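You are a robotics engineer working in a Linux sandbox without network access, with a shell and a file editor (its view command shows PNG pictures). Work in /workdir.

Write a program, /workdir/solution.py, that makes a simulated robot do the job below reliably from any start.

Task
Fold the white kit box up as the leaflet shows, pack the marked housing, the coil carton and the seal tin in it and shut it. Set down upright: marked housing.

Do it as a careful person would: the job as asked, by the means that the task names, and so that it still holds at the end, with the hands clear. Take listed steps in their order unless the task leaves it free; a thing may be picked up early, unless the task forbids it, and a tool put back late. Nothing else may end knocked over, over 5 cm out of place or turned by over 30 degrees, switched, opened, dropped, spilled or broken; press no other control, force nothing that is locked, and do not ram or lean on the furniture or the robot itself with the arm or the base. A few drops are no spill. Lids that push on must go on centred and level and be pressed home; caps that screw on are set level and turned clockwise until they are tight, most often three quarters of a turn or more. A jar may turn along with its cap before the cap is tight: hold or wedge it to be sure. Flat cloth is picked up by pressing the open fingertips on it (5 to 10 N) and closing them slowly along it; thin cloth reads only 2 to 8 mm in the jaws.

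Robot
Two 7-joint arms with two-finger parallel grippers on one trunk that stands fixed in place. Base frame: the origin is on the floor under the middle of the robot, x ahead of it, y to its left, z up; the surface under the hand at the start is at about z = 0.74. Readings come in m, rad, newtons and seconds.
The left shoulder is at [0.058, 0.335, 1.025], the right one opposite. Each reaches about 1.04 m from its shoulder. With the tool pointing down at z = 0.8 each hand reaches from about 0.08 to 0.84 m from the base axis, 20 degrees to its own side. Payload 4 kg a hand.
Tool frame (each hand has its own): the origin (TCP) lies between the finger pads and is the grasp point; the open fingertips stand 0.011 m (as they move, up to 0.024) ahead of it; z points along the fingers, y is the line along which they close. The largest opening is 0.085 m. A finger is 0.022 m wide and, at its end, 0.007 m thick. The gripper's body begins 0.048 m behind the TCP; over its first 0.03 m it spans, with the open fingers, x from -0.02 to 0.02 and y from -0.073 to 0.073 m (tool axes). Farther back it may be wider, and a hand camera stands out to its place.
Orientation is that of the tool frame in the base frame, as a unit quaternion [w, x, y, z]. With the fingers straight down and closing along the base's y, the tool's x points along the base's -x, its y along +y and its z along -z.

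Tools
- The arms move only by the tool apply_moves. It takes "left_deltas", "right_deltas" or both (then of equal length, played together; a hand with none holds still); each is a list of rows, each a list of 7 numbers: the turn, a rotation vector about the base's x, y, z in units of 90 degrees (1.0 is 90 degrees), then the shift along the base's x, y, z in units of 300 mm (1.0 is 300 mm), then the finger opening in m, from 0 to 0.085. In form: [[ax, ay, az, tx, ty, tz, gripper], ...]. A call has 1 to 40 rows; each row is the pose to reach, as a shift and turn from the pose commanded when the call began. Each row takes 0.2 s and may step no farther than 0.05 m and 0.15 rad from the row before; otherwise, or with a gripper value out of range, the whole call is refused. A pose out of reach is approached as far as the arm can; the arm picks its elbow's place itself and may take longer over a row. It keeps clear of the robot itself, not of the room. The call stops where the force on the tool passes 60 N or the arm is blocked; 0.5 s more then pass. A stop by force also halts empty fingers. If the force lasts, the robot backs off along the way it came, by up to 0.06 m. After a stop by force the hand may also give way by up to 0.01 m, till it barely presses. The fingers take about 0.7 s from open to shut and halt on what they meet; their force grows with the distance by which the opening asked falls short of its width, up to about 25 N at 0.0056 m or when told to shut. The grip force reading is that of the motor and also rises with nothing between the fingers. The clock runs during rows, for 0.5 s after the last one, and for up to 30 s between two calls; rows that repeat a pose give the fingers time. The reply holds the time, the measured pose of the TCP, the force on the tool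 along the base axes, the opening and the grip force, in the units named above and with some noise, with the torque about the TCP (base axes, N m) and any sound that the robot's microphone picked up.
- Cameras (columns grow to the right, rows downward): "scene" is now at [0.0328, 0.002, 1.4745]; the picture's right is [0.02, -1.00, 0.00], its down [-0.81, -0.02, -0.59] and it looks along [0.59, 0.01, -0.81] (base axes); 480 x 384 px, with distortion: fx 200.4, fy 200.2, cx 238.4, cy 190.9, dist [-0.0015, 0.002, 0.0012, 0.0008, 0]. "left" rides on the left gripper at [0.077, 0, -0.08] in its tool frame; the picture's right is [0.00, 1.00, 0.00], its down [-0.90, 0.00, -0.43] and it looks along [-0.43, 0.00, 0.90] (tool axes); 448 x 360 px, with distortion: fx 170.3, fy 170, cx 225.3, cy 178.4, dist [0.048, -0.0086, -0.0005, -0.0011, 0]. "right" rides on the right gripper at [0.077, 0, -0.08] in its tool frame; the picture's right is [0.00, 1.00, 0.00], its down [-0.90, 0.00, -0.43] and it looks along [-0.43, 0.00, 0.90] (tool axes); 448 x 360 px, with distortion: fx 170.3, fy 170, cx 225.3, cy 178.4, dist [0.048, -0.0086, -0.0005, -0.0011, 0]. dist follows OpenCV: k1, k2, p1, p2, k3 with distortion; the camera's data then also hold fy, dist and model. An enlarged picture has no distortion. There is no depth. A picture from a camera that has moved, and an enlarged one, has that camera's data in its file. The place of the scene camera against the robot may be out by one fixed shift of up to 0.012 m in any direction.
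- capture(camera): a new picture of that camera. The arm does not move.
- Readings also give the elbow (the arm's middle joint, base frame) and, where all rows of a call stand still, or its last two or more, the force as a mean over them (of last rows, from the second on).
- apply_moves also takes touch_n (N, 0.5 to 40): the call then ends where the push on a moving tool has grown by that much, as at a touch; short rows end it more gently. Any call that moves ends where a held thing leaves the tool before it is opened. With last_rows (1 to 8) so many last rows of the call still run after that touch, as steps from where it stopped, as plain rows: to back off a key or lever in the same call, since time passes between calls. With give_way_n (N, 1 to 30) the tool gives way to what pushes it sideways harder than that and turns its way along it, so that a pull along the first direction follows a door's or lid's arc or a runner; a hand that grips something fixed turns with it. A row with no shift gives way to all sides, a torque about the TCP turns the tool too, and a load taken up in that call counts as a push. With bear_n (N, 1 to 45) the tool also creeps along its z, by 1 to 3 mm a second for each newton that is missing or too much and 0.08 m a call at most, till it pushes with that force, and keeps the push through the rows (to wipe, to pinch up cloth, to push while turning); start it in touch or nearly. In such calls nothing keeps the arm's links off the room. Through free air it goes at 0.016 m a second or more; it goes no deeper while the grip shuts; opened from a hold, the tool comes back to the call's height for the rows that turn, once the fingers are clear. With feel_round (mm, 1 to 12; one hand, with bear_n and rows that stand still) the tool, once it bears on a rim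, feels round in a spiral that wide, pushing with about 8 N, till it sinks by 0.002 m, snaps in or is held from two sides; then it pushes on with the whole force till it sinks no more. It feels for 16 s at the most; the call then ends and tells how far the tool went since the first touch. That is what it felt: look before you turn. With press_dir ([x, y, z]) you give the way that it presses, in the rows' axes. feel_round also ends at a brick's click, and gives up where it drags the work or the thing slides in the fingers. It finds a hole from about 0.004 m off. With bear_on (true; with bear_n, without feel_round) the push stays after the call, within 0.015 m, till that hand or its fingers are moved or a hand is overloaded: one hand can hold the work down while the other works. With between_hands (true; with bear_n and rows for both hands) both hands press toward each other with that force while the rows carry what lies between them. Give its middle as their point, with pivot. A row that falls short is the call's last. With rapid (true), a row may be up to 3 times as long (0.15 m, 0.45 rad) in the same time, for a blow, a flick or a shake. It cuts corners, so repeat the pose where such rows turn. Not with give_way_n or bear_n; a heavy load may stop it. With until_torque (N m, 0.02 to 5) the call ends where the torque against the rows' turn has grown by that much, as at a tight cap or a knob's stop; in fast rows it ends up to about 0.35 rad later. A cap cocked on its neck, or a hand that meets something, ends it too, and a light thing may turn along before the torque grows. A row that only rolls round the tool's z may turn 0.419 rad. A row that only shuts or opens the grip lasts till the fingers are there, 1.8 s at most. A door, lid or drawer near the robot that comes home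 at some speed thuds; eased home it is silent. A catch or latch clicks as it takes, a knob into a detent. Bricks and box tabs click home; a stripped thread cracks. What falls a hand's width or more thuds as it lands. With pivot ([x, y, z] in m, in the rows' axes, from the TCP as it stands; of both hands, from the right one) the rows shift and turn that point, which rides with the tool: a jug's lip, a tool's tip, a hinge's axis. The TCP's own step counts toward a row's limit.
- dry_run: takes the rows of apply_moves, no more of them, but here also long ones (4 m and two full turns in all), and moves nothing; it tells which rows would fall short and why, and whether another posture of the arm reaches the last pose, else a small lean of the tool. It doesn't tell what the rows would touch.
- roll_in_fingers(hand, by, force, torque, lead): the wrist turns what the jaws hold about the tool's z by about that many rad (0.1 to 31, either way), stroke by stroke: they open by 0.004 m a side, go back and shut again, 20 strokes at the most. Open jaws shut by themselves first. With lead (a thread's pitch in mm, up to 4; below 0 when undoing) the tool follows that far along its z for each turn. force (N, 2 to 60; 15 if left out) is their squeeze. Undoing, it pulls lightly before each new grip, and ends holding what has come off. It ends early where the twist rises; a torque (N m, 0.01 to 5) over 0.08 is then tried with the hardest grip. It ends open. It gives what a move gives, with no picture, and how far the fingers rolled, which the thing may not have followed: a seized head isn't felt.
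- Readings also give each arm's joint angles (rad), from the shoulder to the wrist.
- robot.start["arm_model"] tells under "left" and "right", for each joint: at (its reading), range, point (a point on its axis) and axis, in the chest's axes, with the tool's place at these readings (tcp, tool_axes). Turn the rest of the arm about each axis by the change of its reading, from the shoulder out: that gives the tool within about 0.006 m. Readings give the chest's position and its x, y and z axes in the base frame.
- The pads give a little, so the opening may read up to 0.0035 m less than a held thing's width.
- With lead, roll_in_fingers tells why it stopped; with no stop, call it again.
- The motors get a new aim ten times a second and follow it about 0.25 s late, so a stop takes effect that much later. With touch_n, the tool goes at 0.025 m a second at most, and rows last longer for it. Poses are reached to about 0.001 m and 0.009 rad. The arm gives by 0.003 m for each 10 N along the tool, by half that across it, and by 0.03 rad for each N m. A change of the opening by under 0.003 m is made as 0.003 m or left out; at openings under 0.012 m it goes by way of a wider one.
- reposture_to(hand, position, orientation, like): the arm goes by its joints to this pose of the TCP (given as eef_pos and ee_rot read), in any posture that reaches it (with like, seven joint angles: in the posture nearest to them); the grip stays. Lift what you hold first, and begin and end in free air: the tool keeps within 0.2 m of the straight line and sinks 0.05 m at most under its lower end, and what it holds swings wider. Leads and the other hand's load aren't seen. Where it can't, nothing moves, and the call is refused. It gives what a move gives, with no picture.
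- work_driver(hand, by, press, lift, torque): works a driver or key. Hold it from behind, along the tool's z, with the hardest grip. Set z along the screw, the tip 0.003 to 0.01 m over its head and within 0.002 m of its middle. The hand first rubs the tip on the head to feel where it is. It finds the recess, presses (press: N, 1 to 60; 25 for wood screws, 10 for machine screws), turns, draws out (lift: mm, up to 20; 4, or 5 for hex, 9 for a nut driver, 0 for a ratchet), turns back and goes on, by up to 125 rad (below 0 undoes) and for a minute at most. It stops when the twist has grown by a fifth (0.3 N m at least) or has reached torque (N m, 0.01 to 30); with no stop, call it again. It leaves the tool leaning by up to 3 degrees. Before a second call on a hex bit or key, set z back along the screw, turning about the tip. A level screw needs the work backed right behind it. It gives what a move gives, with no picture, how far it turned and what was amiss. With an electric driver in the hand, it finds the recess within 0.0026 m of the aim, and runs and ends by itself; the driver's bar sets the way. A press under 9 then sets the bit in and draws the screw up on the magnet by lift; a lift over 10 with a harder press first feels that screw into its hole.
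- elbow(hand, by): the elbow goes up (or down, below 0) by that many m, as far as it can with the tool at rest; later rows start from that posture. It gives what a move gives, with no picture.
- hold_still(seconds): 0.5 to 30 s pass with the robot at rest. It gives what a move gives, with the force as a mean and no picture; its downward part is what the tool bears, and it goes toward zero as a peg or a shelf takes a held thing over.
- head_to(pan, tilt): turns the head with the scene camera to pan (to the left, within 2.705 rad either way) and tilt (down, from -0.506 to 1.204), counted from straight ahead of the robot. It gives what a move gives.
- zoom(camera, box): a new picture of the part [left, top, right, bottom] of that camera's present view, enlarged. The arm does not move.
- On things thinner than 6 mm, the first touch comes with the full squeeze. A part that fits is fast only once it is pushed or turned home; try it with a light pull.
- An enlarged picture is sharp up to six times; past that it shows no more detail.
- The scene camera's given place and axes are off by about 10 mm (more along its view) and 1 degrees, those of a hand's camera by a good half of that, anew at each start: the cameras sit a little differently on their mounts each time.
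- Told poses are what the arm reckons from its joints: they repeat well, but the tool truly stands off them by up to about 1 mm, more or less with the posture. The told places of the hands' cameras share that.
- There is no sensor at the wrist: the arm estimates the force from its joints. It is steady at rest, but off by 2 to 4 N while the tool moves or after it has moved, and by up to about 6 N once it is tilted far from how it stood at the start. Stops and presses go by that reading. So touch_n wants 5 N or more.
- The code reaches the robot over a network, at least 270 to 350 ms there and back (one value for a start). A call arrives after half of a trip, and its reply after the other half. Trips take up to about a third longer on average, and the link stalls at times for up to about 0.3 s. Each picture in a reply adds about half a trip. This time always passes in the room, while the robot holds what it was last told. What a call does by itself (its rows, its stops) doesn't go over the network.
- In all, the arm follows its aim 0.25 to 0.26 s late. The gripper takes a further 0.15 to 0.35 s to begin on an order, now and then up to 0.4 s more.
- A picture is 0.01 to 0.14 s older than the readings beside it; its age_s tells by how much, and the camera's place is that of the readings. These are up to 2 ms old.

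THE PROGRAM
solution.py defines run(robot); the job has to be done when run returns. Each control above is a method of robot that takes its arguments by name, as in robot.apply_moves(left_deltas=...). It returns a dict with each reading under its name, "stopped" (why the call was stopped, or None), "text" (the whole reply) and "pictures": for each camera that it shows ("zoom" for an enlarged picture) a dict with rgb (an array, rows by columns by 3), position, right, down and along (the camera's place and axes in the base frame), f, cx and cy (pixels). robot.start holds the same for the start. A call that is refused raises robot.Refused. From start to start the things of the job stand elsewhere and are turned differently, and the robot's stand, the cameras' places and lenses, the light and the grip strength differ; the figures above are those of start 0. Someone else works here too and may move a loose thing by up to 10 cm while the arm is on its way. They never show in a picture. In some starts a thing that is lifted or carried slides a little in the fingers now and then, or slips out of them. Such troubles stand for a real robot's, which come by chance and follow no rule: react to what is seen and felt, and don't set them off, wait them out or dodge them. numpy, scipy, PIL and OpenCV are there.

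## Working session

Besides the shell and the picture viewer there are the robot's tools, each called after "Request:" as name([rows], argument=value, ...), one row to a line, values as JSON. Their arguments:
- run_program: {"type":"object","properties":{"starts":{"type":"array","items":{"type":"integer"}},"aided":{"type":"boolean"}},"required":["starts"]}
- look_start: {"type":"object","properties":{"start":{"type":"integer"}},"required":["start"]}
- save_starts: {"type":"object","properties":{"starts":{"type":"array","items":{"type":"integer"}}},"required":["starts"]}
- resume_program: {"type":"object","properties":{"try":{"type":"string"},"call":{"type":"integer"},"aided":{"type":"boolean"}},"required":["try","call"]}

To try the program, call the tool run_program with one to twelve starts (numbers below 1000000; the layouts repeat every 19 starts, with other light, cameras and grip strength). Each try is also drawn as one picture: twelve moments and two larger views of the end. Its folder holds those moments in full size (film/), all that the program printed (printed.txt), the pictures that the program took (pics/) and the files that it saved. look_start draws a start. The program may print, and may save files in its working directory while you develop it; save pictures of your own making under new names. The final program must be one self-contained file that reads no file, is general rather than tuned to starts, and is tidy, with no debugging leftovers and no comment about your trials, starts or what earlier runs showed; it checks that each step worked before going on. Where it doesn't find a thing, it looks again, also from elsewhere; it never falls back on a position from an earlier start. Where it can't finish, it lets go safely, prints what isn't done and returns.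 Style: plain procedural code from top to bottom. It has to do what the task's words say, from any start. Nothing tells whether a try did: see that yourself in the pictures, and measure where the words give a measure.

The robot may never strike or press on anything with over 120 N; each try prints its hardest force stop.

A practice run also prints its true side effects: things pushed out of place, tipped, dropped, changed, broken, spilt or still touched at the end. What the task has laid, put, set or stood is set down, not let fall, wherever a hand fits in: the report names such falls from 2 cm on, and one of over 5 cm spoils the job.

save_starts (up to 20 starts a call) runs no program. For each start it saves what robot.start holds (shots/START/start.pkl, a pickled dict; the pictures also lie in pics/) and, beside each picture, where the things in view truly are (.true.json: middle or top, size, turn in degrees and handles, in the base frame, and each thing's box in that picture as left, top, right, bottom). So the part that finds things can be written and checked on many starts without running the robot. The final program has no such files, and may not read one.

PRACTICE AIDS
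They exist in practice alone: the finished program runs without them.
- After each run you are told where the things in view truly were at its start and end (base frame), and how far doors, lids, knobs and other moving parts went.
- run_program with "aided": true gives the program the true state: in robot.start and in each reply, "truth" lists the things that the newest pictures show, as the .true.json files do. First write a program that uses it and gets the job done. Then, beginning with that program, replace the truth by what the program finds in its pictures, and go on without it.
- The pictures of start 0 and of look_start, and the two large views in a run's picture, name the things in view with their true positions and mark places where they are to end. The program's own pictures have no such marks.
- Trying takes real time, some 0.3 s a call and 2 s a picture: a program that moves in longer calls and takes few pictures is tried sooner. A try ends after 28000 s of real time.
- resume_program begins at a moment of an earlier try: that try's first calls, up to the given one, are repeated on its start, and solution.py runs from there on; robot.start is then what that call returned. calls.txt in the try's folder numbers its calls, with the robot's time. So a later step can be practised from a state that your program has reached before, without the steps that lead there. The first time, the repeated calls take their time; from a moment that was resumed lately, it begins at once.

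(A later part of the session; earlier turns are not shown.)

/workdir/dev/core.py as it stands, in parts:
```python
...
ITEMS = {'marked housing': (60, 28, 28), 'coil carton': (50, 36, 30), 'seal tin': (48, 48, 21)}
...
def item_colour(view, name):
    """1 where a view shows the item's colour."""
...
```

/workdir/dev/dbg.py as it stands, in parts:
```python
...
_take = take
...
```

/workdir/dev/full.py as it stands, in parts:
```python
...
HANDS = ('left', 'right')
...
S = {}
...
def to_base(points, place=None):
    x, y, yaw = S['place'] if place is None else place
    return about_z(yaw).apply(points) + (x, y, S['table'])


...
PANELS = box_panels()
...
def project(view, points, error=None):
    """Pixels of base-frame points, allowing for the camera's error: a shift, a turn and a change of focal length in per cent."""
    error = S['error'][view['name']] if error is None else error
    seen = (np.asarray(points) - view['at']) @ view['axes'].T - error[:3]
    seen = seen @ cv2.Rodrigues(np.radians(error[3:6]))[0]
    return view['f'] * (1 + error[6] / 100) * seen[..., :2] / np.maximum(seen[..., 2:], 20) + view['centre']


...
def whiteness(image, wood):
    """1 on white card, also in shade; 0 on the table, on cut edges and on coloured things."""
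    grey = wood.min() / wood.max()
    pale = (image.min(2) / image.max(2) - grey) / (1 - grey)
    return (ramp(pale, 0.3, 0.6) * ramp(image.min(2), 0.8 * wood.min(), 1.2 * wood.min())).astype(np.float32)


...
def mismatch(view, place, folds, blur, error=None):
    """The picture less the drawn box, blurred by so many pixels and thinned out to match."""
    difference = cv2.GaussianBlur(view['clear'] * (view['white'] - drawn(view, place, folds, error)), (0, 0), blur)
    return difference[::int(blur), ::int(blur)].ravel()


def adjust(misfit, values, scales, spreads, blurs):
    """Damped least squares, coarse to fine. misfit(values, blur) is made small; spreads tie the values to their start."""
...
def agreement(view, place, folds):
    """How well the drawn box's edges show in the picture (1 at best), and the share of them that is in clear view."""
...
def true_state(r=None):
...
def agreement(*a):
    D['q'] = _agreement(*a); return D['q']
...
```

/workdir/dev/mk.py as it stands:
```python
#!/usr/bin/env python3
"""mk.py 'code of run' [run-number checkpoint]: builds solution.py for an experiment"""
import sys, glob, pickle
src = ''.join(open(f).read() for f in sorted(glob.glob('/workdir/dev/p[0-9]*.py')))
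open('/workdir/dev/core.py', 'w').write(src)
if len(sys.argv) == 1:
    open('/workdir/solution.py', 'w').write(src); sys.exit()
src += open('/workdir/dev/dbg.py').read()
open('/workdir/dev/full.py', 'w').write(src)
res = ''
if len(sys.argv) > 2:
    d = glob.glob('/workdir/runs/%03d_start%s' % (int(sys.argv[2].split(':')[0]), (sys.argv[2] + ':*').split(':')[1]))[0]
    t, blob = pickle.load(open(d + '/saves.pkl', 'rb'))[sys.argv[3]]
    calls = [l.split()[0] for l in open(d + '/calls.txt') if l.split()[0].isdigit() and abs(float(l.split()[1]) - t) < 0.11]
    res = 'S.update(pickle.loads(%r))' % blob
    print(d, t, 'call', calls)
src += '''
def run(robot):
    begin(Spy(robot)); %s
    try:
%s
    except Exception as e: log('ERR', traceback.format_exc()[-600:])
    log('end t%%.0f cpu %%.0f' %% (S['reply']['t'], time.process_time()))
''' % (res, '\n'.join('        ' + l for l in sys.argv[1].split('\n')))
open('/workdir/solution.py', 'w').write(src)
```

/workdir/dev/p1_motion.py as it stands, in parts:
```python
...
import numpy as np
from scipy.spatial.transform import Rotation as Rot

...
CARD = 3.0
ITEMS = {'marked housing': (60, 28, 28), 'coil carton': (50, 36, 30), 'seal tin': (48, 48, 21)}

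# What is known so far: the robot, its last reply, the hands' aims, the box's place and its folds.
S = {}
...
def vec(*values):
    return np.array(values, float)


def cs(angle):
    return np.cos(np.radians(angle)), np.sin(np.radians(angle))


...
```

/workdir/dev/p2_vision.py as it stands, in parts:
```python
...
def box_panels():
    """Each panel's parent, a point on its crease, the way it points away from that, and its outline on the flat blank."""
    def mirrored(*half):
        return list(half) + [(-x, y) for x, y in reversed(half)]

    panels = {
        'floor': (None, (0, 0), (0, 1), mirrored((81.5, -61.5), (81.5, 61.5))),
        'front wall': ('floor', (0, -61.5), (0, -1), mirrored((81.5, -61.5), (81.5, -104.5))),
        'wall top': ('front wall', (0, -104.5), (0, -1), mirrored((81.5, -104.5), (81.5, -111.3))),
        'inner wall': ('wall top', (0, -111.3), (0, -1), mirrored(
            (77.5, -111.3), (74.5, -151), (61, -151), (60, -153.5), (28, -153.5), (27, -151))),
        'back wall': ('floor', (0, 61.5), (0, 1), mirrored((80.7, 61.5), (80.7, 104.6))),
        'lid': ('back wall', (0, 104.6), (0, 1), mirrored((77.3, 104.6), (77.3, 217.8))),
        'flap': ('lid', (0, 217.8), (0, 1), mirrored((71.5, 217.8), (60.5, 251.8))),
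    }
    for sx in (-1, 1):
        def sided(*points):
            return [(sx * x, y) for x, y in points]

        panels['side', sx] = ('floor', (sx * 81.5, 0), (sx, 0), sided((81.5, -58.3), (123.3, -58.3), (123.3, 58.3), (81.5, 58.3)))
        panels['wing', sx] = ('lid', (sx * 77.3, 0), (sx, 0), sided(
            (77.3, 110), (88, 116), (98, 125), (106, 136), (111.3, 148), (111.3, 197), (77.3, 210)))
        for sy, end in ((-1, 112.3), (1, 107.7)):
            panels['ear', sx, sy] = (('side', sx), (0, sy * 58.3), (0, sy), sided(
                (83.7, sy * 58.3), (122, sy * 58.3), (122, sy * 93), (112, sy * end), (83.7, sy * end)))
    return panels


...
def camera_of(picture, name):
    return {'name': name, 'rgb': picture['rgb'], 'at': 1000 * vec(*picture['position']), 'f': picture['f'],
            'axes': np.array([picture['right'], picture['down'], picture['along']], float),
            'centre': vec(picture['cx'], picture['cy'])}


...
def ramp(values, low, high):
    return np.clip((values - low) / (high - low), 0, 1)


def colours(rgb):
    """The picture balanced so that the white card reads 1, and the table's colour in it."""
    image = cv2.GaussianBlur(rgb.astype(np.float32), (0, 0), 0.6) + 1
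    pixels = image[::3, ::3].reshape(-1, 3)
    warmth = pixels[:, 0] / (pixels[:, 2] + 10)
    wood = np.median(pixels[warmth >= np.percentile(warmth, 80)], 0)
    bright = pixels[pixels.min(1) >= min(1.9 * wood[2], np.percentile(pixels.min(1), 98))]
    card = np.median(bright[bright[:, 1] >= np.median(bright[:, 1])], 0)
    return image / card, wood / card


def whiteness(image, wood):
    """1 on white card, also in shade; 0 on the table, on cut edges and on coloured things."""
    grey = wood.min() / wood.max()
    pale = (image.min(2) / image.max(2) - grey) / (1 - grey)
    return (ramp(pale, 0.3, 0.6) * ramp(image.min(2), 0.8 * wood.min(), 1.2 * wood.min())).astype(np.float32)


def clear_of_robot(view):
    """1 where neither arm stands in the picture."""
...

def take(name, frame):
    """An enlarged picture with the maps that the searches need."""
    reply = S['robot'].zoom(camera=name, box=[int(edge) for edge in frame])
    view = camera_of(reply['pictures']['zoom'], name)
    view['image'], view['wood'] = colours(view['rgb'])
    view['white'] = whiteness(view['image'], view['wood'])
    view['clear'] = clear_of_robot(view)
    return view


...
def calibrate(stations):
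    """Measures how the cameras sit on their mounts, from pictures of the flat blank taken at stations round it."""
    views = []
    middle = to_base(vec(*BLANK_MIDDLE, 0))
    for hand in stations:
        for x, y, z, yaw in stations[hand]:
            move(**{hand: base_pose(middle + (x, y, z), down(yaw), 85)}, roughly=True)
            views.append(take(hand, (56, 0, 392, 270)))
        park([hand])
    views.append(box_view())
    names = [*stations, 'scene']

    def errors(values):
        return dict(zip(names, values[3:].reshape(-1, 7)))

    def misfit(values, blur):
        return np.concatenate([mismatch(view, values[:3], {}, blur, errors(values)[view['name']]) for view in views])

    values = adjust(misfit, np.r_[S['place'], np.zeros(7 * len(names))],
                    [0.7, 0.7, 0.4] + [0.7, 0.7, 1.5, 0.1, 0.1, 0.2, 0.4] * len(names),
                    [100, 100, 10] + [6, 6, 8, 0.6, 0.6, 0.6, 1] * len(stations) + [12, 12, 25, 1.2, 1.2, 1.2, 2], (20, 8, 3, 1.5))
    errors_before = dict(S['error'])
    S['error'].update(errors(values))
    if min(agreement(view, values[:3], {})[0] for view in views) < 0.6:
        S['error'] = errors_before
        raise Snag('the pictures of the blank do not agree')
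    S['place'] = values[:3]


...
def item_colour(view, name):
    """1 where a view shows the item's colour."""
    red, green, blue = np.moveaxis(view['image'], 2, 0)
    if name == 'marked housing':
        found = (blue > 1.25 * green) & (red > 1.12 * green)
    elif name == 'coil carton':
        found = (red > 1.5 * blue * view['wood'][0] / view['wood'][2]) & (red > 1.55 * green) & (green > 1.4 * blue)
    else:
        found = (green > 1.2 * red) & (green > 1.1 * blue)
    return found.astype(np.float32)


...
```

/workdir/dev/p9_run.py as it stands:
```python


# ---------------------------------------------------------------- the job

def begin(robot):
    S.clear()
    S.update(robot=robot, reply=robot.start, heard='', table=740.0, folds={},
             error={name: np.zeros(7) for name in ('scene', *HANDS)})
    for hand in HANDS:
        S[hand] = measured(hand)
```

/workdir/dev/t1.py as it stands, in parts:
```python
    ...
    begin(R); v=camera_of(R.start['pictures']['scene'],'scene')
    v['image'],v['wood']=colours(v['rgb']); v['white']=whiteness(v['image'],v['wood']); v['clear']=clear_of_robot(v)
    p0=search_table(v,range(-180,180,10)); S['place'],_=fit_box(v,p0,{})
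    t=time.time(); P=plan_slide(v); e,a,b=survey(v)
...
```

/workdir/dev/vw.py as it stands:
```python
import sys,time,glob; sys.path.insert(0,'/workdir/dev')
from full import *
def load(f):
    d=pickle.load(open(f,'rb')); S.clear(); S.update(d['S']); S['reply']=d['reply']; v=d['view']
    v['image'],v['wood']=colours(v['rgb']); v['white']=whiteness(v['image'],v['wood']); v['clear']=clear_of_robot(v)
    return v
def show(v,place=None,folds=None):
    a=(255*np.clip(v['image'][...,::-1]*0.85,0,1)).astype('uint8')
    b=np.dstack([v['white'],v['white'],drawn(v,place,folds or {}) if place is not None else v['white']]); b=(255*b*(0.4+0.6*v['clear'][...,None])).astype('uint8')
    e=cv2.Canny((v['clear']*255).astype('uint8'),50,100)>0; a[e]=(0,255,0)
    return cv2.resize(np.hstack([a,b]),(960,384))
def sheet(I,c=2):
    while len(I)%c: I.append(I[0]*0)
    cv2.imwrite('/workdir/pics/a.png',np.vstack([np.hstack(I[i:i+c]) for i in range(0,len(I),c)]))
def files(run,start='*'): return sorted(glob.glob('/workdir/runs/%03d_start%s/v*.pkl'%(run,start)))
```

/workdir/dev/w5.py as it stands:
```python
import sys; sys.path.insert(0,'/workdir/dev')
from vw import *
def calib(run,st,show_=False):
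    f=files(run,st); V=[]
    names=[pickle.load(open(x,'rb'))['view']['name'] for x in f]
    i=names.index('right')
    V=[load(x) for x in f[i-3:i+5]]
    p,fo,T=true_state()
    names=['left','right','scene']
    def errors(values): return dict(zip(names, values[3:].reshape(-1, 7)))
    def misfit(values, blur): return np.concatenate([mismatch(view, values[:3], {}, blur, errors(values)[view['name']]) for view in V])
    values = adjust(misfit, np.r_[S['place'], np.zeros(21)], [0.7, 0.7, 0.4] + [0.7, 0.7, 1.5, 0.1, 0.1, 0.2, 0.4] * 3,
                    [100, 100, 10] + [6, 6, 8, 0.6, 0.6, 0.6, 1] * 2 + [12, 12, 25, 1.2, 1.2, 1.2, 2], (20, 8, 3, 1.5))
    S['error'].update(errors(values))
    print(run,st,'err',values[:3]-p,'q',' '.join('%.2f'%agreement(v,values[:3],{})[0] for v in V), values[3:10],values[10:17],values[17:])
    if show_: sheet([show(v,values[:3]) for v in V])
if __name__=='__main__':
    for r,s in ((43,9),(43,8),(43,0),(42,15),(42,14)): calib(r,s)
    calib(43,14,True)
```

View /workdir/pics/a.png

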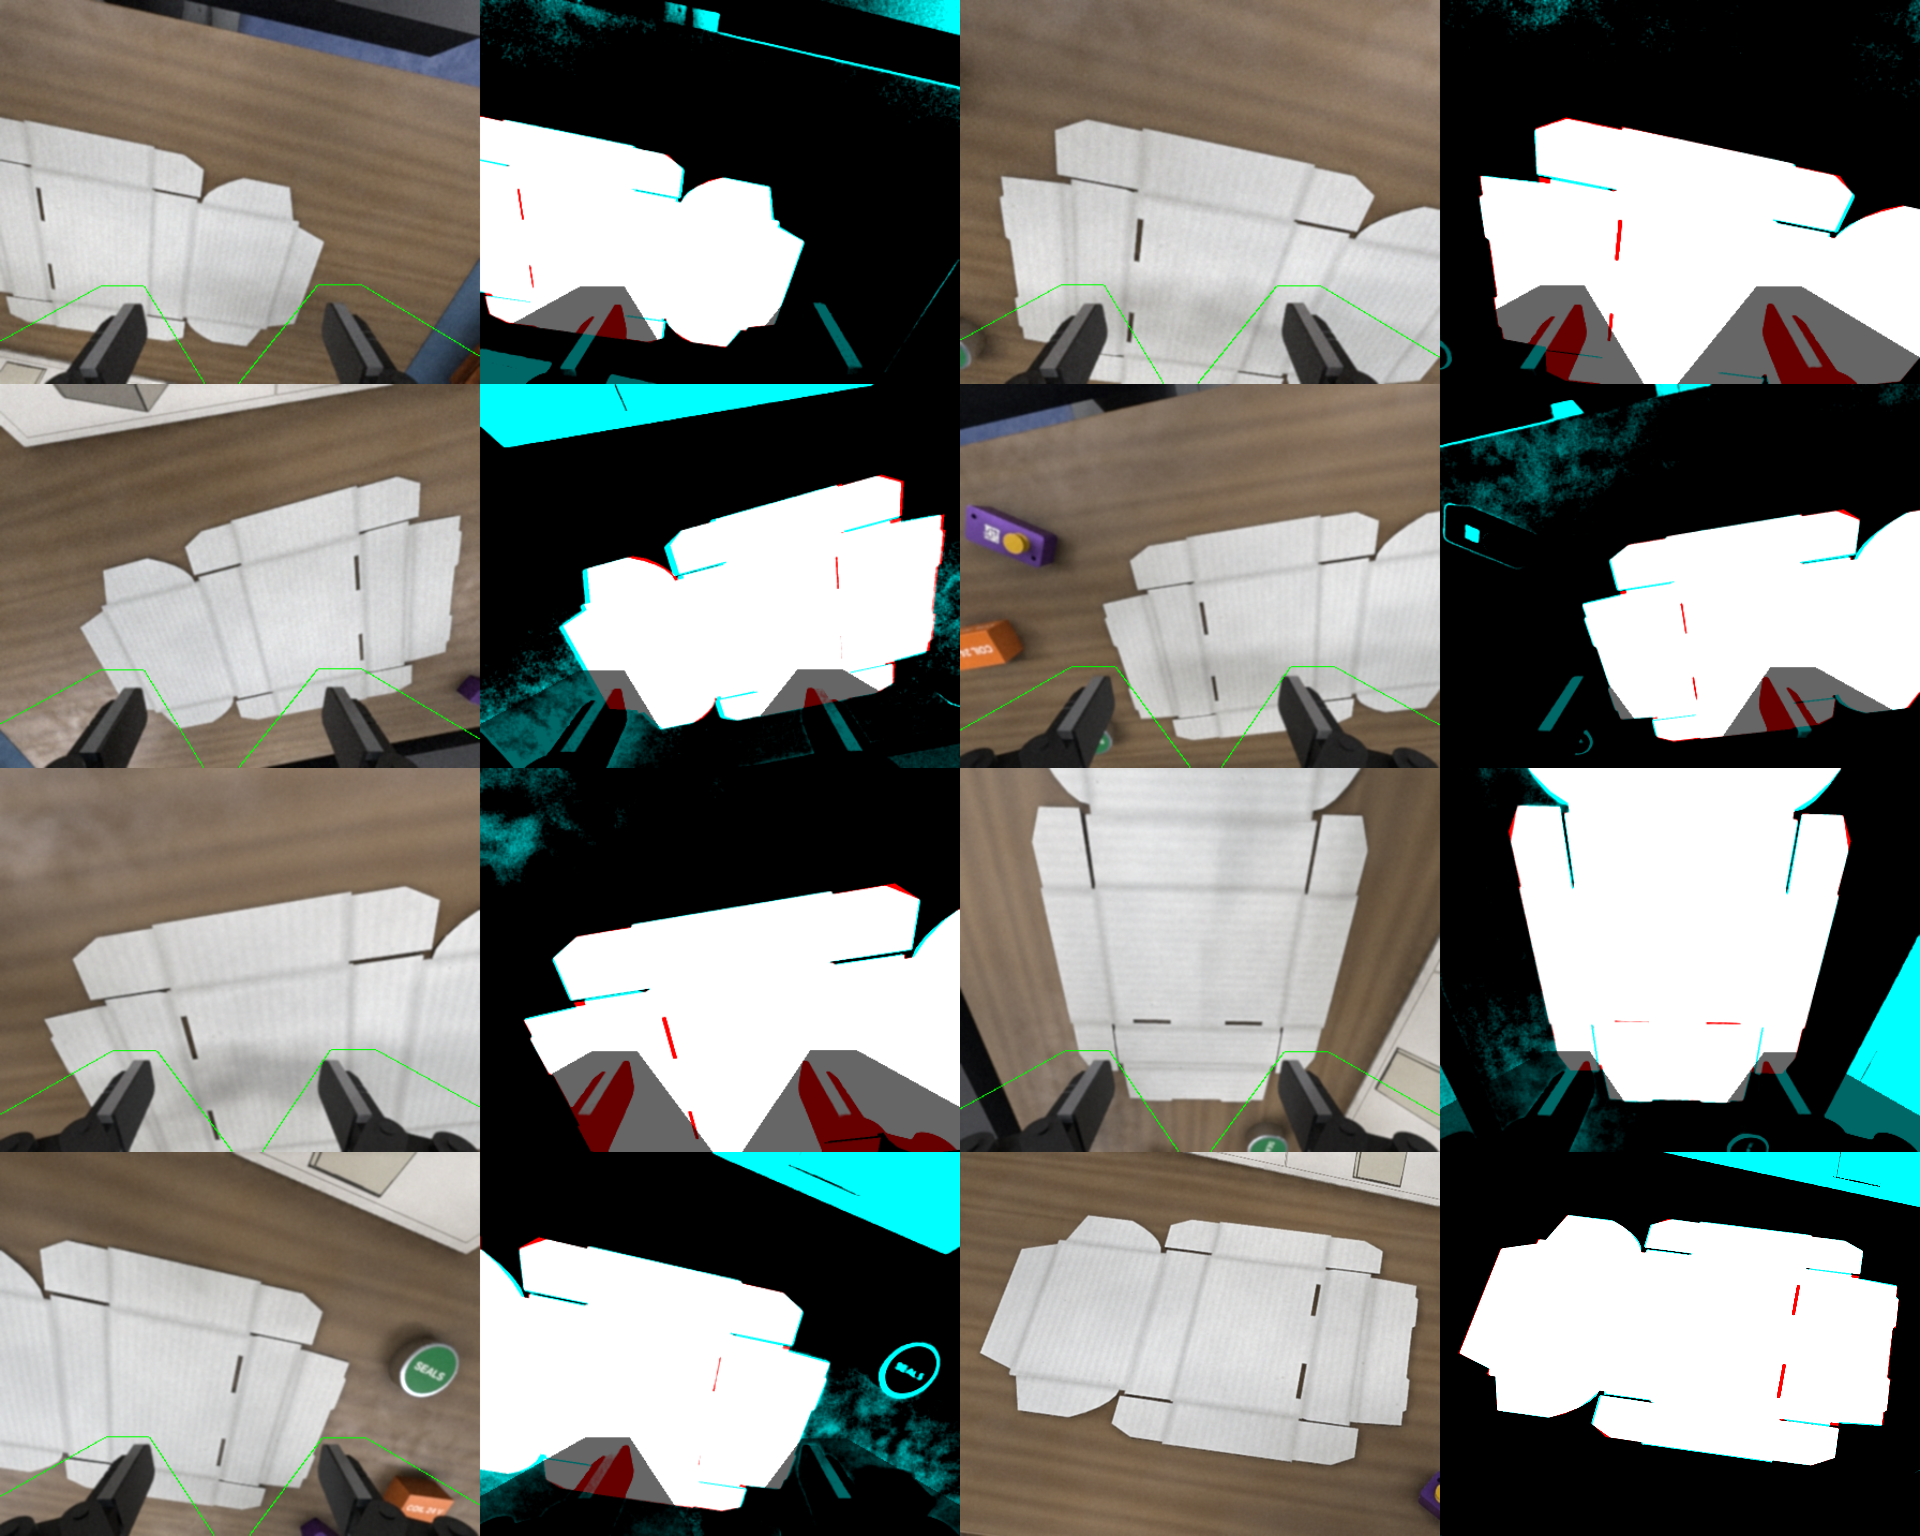

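```bash
cd /workdir && cat > dev/w6.py <<'E'
import sys; sys.path.insert(0,'/workdir/dev')
from vw import *
K=4
G=np.stack(np.meshgrid(np.arange(0,135,1/K),np.arange(-165,262,1/K),indexing='ij'),-1)
acc=np.zeros(G.shape[:2]); wt=acc+1e-9
def calib(run,st,names=('left','right','scene')):
    f=files(run,st); N=[pickle.load(open(x,'rb'))['view']['name'] for x in f]
    i=N.index('right'); V=[load(x) for x in f[i-3:i+5]]; V=[v for v in V if v['name'] in names]
    p,fo,T=true_state()
    def errors(values): return dict(zip(names, values[3:].reshape(-1, 7)))
    def misfit(values, blur): return np.concatenate([mismatch(view, values[:3], {}, blur, errors(values)[view['name']]) for view in V])
    sp=sum([[12, 12, 25, 1.2, 1.2, 1.2, 2] if n=='scene' else [6, 6, 8, 0.6, 0.6, 0.6, 1] for n in names],[])
    values = adjust(misfit, np.r_[S['place'], np.zeros(7*len(names))], [0.7, 0.7, 0.4] + [0.7, 0.7, 1.5, 0.1, 0.1, 0.2, 0.4] * len(names), [100, 100, 10] + sp, (20, 8, 3, 1.5))
    S['error'].update(errors(values))
    print(run,st,names[0][0] if len(names)==1 else 'all','err',values[:3]-p,'q',' '.join('%.2f'%agreement(v,values[:3],{})[0] for v in V), *values[3:].reshape(-1,7))
    return V,values[:3]
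SETS=((43,9),(43,8),(43,0),(42,15),(43,14))
if __name__=='__main__':
  for r,s in SETS:
    for h in HANDS:
        V,pl=calib(r,s,(h,))
        for v in V:
            b=v['image'][...,2]; b=np.clip((b-v['wood'][2])/(cv2.dilate(b,np.ones((15,15))).clip(0.7)-v['wood'][2]),0,1).astype(np.float32)
            for sx in (1,-1):
                P=to_base(np.dstack([G*(sx,1),np.full(G.shape[:2],3.)]).reshape(-1,3),pl)
                px=project(v,P).reshape(*G.shape[:2],2).astype(np.float32)
                w=cv2.remap(cv2.erode(v['clear'],np.ones((9,9))),px[...,0],px[...,1],1)*(200/np.linalg.norm(P-v['at'],axis=1).reshape(G.shape[:2]))**4
                acc+=w*cv2.remap(b,px[...,0],px[...,1],1); wt+=w
  A=(acc/wt); np.save('pics/avg.npy',A)
  im=cv2.cvtColor((255*A).astype('uint8'),cv2.COLOR_GRAY2BGR)
  for n,(_,_,_,o) in PANELS.items():
    cv2.polylines(im,[np.round(16*K*(np.array(o)[:,::-1]+(165,0))).astype(np.int32)],True,(0,0,255),1,cv2.LINE_AA,4)
  cv2.imwrite('pics/a.png',im)
E
sed -i 's/ramp(pale, 0.3, 0.6)/ramp(pale, 0.3, 0.85)/' dev/full.py; python3 dev/w6.py
```

```text
43 9 l err [0.5 0.2 0.3] q 0.91 0.89 0.92 [ 2.1  2.   7.1  0.1 -0.1 -0.2 -0.1]
43 9 r err [-0.1 -2.1 -0.5] q 0.91 0.87 0.89 0.88 [-3.7 -0.3  1.  -0.5 -0.3  0.7 -0. ]
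43 8 l err [-0.2 -0.3  0.2] q 0.90 0.86 0.85 [ 4.8 -0.5 -8.3 -0.1 -0.6  0.   0.2]
43 8 r err [ 1.1 -2.6  0. ] q 0.82 0.80 0.82 0.80 [ 0.2  0.3  1.1 -0.9  0.1  0.6  1.2]
43 0 l err [-0.5  0.2  0.1] q 0.86 0.79 0.84 [-2.6 -0.6  0.2 -0.1 -0.6 -0.3  1.6]
43 0 r err [ 1.3 -2.4 -0.3] q 0.89 0.86 0.90 0.84 [ 0.8 -0.8  2.6  0.5 -0.   0.4  0.2]
42 15 l err [0.9 0.9 0. ] q 0.95 0.93 0.96 [ 0.7  3.7 -2.9 -0.2 -0.2 -0.4  0.3]
42 15 r err [ 0.9 -0.  -0.1] q 0.82 0.78 0.80 0.80 [-12.7   7.6  -3.   -0.    1.    0.2   0.1]
43 14 l err [0.1 1.1 0.4] q 0.87 0.80 0.83 [ 3.5  0.8  1.7  0.5 -0.  -0.3 -0.9]
43 14 r err [ 2.  -3.  -1.2] q 0.79 0.79 0.78 0.77 [  3.7   3.  -10.2  -0.   -0.2   0.9   0.4]
```

View /workdir/pics/a.png

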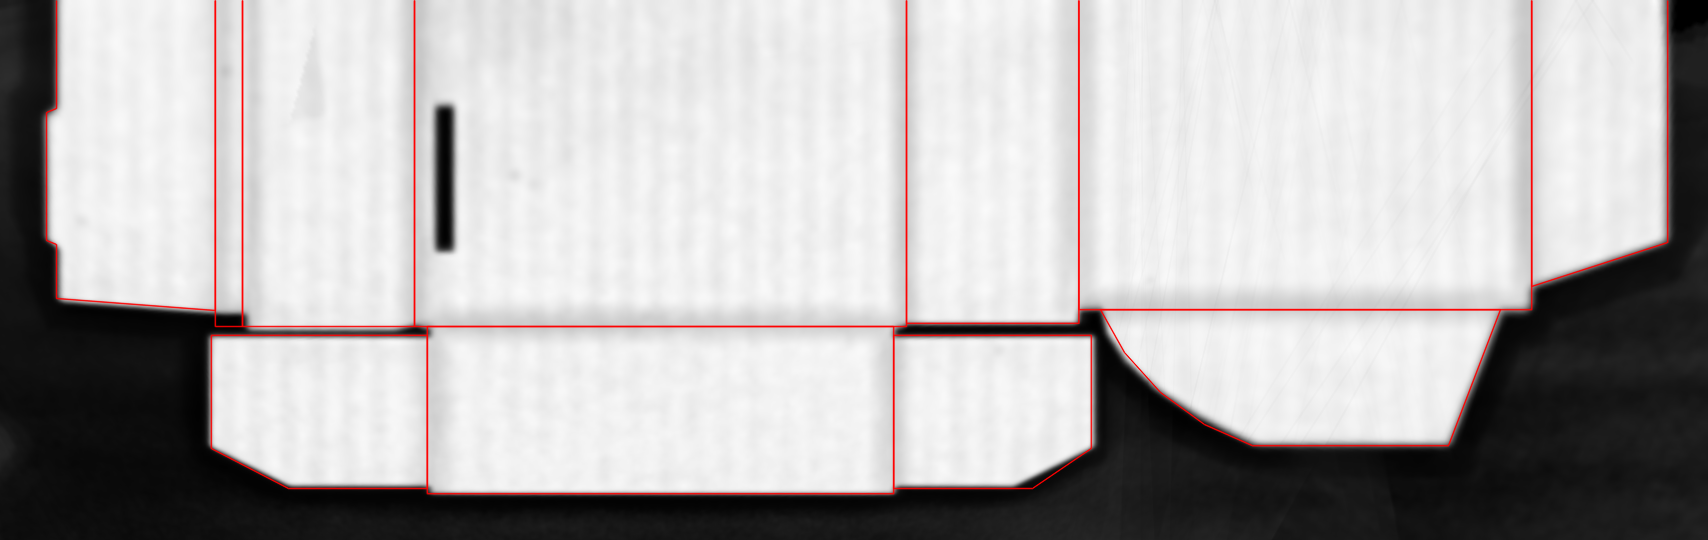

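```bash
cd /workdir && cat > dev/w7.py <<'E'
import sys; sys.path.insert(0,'/workdir/dev')
from vw import *
I=[]
for st in (9,8,0):
    f=files(43,st); N=[pickle.load(open(x,'rb'))['view']['name'] for x in f]
    i=N.index('right')+6
    for k,n in enumerate(ITEMS):
        for j in range(3):
            v=load(f[i+3*k+j]); m=item_colour(v,n)
            a=v['rgb'][...,::-1].copy(); a[cv2.Canny((255*m).astype('uint8'),50,100)>0]=(255,255,0)
            I.append(cv2.resize(a,(213,171),interpolation=cv2.INTER_AREA))
    print(st,f[i])
sheet(I,9)
E
python3 dev/w7.py
```

```text
9 /workdir/runs/043_start9/v016.pkl
8 /workdir/runs/043_start8/v022.pkl
0 /workdir/runs/043_start0/v023.pkl
```

View /workdir/pics/a.png

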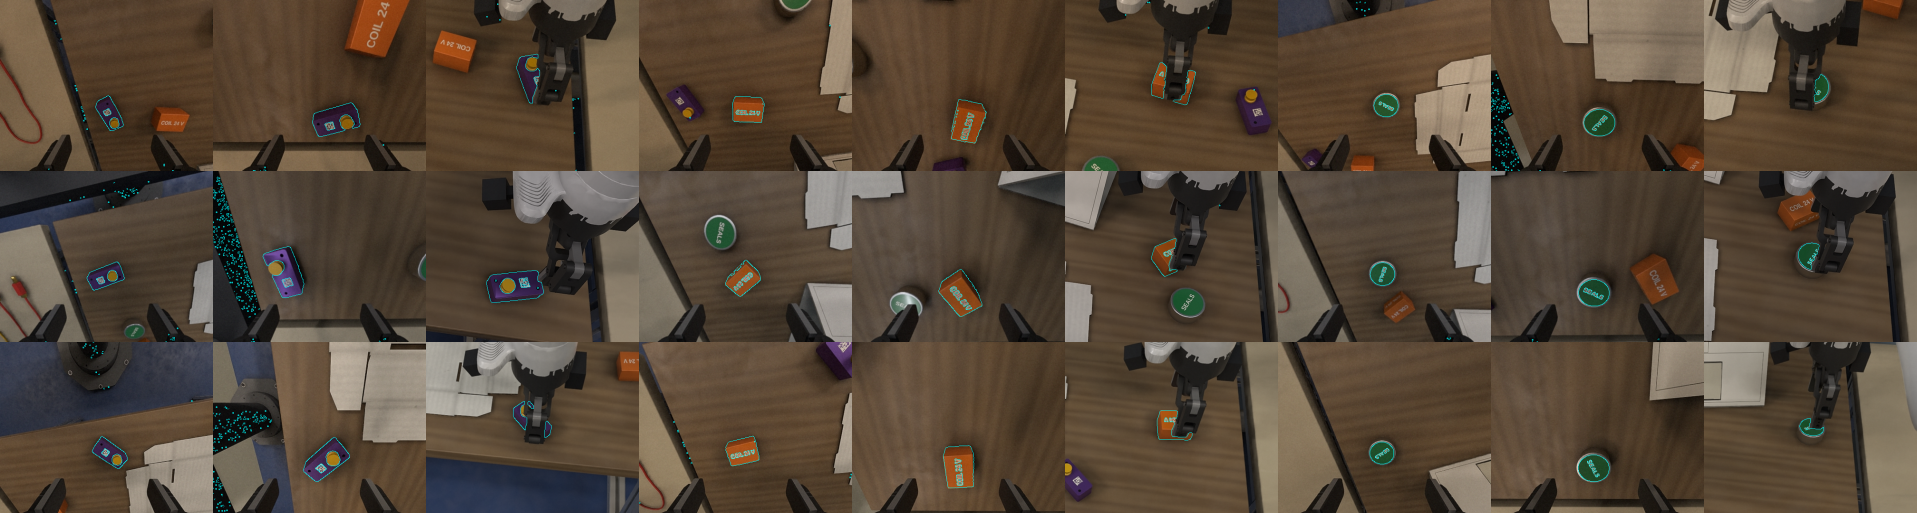

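```bash
cd /workdir && python3 - <<'E'
def sub(f,a,b):
    s=open(f).read(); assert s.count(a)==1,(f,a,s.count(a)); open(f,'w').write(s.replace(a,b))
V='dev/p2_vision.py'
sub(V,"mirrored((81.5, -104.5), (81.5, -111.3))","mirrored((78.3, -104.5), (78.3, -111.3))")
sub(V,"(122, sy * 93), (112, sy * end)","(122, sy * (end - 19.3)), (112, sy * end)")
sub(V,'''def whiteness(image, wood):
    """1 on white card, also in shade; 0 on the table, on cut edges and on coloured things."""''','''def whiteness(image, wood, enough):
    """1 on white card, which is paler than the table by enough; 0 on the table, on cut edges and on coloured things."""''')
sub(V,"ramp(pale, 0.3, 0.6)","ramp(pale, 0.3, enough)")
sub(V,'''def colours(rgb):
    """The picture balanced so that the white card reads 1, and the table's colour in it."""
    image = cv2.GaussianBlur(rgb.astype(np.float32), (0, 0), 0.6) + 1
    pixels''','''def colours(image):
    """The colours of the white card and of the table in a picture that shows both."""
    pixels''')
sub(V,'''    card = np.median(bright[bright[:, 1] >= np.median(bright[:, 1])], 0)
    return image / card, wood / card
''','''    return np.median(bright[bright[:, 1] >= np.median(bright[:, 1])], 0), wood
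''')
sub(V,'''def take(name, frame):
    """An enlarged picture with the maps that the searches need."""
    reply = S['robot'].zoom(camera=name, box=[int(edge) for edge in frame])
    view = camera_of(reply['pictures']['zoom'], name)
    view['image'], view['wood'] = colours(view['rgb'])
    view['white'] = whiteness(view['image'], view['wood'])
    view['clear'] = clear_of_robot(view)
    return view
''','''def worked_up(view, shows_card):
    """A view with the maps that the searches need; its image is balanced so that the white card reads 1."""
    image = cv2.GaussianBlur(view['rgb'].astype(np.float32), (0, 0), 0.6) + 1
    if shows_card:
        S['colours'][view['name']] = colours(image)
    card, wood = S['colours'][view['name']]
    # The head also sees walls in shade; the hands see the table's sheen.
    white = whiteness(image / card, wood / card, 0.6 if view['name'] == 'scene' else 0.85)
    return {**view, 'image': image / card, 'wood': wood / card, 'white': white, 'clear': clear_of_robot(view)}


def take(name, frame, shows_card=True):
    reply = S['robot'].zoom(camera=name, box=[int(edge) for edge in frame])
    return worked_up(camera_of(reply['pictures']['zoom'], name), shows_card)
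''')
sub(V,'''        return np.concatenate([mismatch(view, values[:3], {}, blur, errors(values)[view['name']]) for view in views])
''','''        return np.concatenate([(0.25 if view['name'] == 'right' else 1) * mismatch(view, values[:3], {}, blur, errors(values)[view['name']])
                               for view in views])
''')
sub(V,"for view in views) < 0.6:","for view in views) < 0.5:")
sub(V,"found = (blue > 1.25 * green) & (red > 1.12 * green)","found = (blue > 1.25 * green) & (red > 1.12 * green) & (blue > 0.1)")
open(V,'a').write('''

def fit_item(view, name, floor=0):
    """An item's place (x, y, yaw), from the outline of its colour in a close view; None unless it is seen whole."""
    length, width, height = ITEMS[name]
    ways = np.array(cs(np.arange(0, 360, 10)))
    if name == 'seal tin':
        corners = np.c_[LABEL_RADIUS * ways.T, np.full(36, floor + height)]
    else:
        corners = np.array([(x * length / 2, y * width / 2, floor + z) for x in (-1, 1) for y in (-1, 1) for z in (0, height)])
    mask = cv2.morphologyEx(item_colour(view, name).astype(np.uint8), cv2.MORPH_OPEN, np.ones((3, 3)))
    count, labels, stats, _ = cv2.connectedComponentsWithStats(cv2.dilate(mask, np.ones((7, 7))))
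    if count < 2 or stats[1:, 4].max() < 300:
        return None
    pixels = np.argwhere(mask * (labels == 1 + stats[1:, 4].argmax()))[:, ::-1]
    ray = np.r_[(pixels.mean(0) - view['centre']) / view['f'], 1] @ view['axes']
    depth = (S['table'] + floor + height - view['at'][2]) / ray[2]
    extents = (pixels @ ways).max(0) + 0.5

    def misfit(place):
        return ((project(view, to_base(corners, place)) @ ways).max(0) - extents) * depth / view['f']

    fits = [least_squares(misfit, (*(view['at'] + depth * ray)[:2], yaw), loss='soft_l1') for yaw in (0, 45, 90, 135)]
    best = min(fits, key=lambda fit: fit.cost)
    D['fit'] = best.fun
    return best.x if np.abs(best.fun).mean() < 1.8 else None
''')
M='dev/p1_motion.py'
sub(M,"from scipy.spatial","from scipy.optimize import least_squares\nfrom scipy.spatial")
sub(M,"'seal tin': (48, 48, 21)}\n","'seal tin': (48, 48, 21)}\nLABEL_RADIUS = 21.0  # of the tin's green label\n")
sub('dev/p9_run.py',"folds={},","folds={}, colours={},")
sub('dev/dbg.py',"def take(name, frame):\n    v = _take(name, frame)","def take(name, frame, *a):\n    v = _take(name, frame, *a)")
sub('dev/vw.py',"""    v['image'],v['wood']=colours(v['rgb']); v['white']=whiteness(v['image'],v['wood']); v['clear']=clear_of_robot(v)
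    return v""","""    S.setdefault('colours',COL)
    return worked_up(v,card)""")
sub('dev/vw.py',"def load(f):","COL={}\ndef load(f,card=True):")
sub('dev/t1.py',"v['image'],v['wood']=colours(v['rgb']); v['white']=whiteness(v['image'],v['wood']); v['clear']=clear_of_robot(v)","v=worked_up(v,True)")
sub('dev/w5.py',"[mismatch(view,","[(0.25 if view['name']=='right' else 1)*mismatch(view,")
sub('dev/w5.py',"    if show_: sheet([show(v,values[:3]) for v in V])","    if show_: sheet([show(v,values[:3]) for v in V])\n    return dict(S['error'])")
E
python3 dev/mk.py pass; cat > dev/w8.py <<'E'
import sys; sys.path.insert(0,'/workdir/dev')
from vw import *
from w5 import calib
for r,s in ((42,15),(43,14)): calib(r,s)
for st in (9,8,0):
    E=calib(43,st); print({k:np.round(np.r_[c[0],c[1]]) for k,c in COL.items()})
    f=files(43,st); N=[pickle.load(open(x,'rb'))['view']['name'] for x in f]
    i=N.index('right')+6
    for k,n in enumerate(ITEMS):
        for j in range(2):
            v=load(f[i+3*k+j],False); S['error']=E; p=fit_item(v,n); t=true_state()[2].get(n)
            print(st,n[-6:],j,None if p is None else vec(*(p[:2]-1000*vec(*t['centre'][:2])),(p[2]-t['yaw']+90)%180-90),'res mean %.1f abs %.1f max %.1f'%(D['fit'].mean(),np.abs(D['fit']).mean(),np.abs(D['fit']).max()), np.median(v['rgb'].reshape(-1,3),0))
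E
python3 dev/w8.py
```

```text
42 15 err [1.  0.9 0.1] q 0.96 0.94 0.96 0.85 0.84 0.81 0.79 0.96 [ 0.7  3.6 -2.  -0.2 -0.2 -0.4 -0.1] [-10.2   8.   -6.5   0.1   0.5  -0.1   2. ] [-6.6 -0.4  3.1 -0.3 -0.6 -0.7  2.3]
43 14 err [-0.1  0.9  0.4] q 0.88 0.84 0.84 0.59 0.61 0.65 0.40 0.93 [ 3.6  0.3  0.   0.3 -0.1 -0.2 -0.2] [  0.5   2.8 -13.5   0.2   0.5  -0.6   1.8] [-4.8 -1.3 16.   0.1  0.2 -0.8 -0.1]
43 9 err [0.3 0.1 0.2] q 0.90 0.93 0.92 0.73 0.90 0.81 0.68 0.92 [ 2.2  2.2  5.5  0.1 -0.1 -0.1  0.6] [-0.6  1.2 -0.2 -0.1 -0.7 -0.1  0.6] [11.3 -1.6  1.7  0.3 -0.1  0.4  0.9]
{'left': array([162., 146., 123.,  85.,  63.,  40.], dtype=float32), 'right': array([150., 132., 111.,  73.,  52.,  32.], dtype=float32), 'scene': array([177., 162., 138.,  95.,  71.,  46.], dtype=float32)}
9 ousing 0 None res mean 2.3 abs 2.3 max 4.7 [84. 61. 41.]
9 ousing 1 None res mean 2.4 abs 2.4 max 4.5 [84. 61. 40.]
9 carton 0 [-0.2  0.3 -0.3] res mean 0.1 abs 0.4 max 1.0 [85. 62. 41.]
9 carton 1 [ 1.2 -1.7  0.2] res mean 0.5 abs 0.6 max 1.1 [82. 59. 39.]
9 al tin 0 [-0.3  0.1 37.7] res mean -0.2 abs 0.2 max 0.4 [90. 66. 46.]
9 al tin 1 [ 1.1 -2.1 -6.9] res mean -0.1 abs 0.1 max 0.2 [87. 65. 45.]
43 8 err [ 0.5 -0.4  0.5] q 0.91 0.88 0.87 0.76 0.78 0.79 0.64 0.96 [ 4.2  1.4 -6.6  0.3 -0.5 -0.2 -0.5] [-2.3  1.7  0.6 -0.3  0.7  0.2  1.5] [ 0.2 -2.4 31.8  0.5 -0.3 -1.1  2.1]
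{'left': array([150., 140., 133.,  75.,  58.,  42.], dtype=float32), 'right': array([159., 157., 155.,  79.,  64.,  49.], dtype=float32), 'scene': array([171., 165., 160.,  91.,  73.,  54.], dtype=float32)}
8 ousing 0 None res mean 2.4 abs 2.4 max 4.2 [72. 60. 51.]
8 ousing 1 None res mean 2.3 abs 2.4 max 4.6 [70. 58. 46.]
8 carton 0 [ 1.8 -2.1  0.5] res mean 0.6 abs 0.7 max 1.5 [87. 73. 58.]
8 carton 1 [ 0.1 -1.5 -0. ] res mean 0.8 abs 0.8 max 1.5 [80. 66. 53.]
8 al tin 0 [ 1.4 -1.4 73.3] res mean -0.1 abs 0.1 max 0.2 [82. 68. 55.]
8 al tin 1 [ 0.9 -0.9 75.6] res mean 0.2 abs 0.2 max 0.8 [71. 59. 46.]
43 0 err [ 0.3 -0.1  0.5] q 0.85 0.83 0.86 0.79 0.87 0.87 0.66 0.92 [-4.7  1.3  3.2  0.3 -0.3 -0.6  0.4] [-0.5 -0.2  1.1  0.8  0.3 -0.5  0.9] [-2.3 -2.5 17.4 -0.8 -0.7  0.3 -0. ]
{'left': array([174., 165., 152.,  93.,  73.,  51.], dtype=float32), 'right': array([176., 164., 148.,  86.,  66.,  45.], dtype=float32), 'scene': array([182., 178., 168.,  98.,  79.,  56.], dtype=float32)}
0 ousing 0 None res mean 2.4 abs 2.4 max 4.8 [68. 62. 56.]
0 ousing 1 None res mean 2.5 abs 2.5 max 5.8 [100.  79.  67.]
0 carton 0 [ 1.2 -1.6 -0.4] res mean 0.4 abs 0.5 max 0.9 [94. 72. 51.]
0 carton 1 [ 1.2 -0.8 -0.4] res mean 0.7 abs 0.8 max 1.3 [93. 72. 50.]
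0 al tin 0 [ -0.5  -0.4 -25.1] res mean -0.2 abs 0.3 max 0.4 [88. 69. 49.]
0 al tin 1 [ 0.1 -0.5 65.2] res mean -0.0 abs 0.1 max 0.3 [87. 69. 49.]
```

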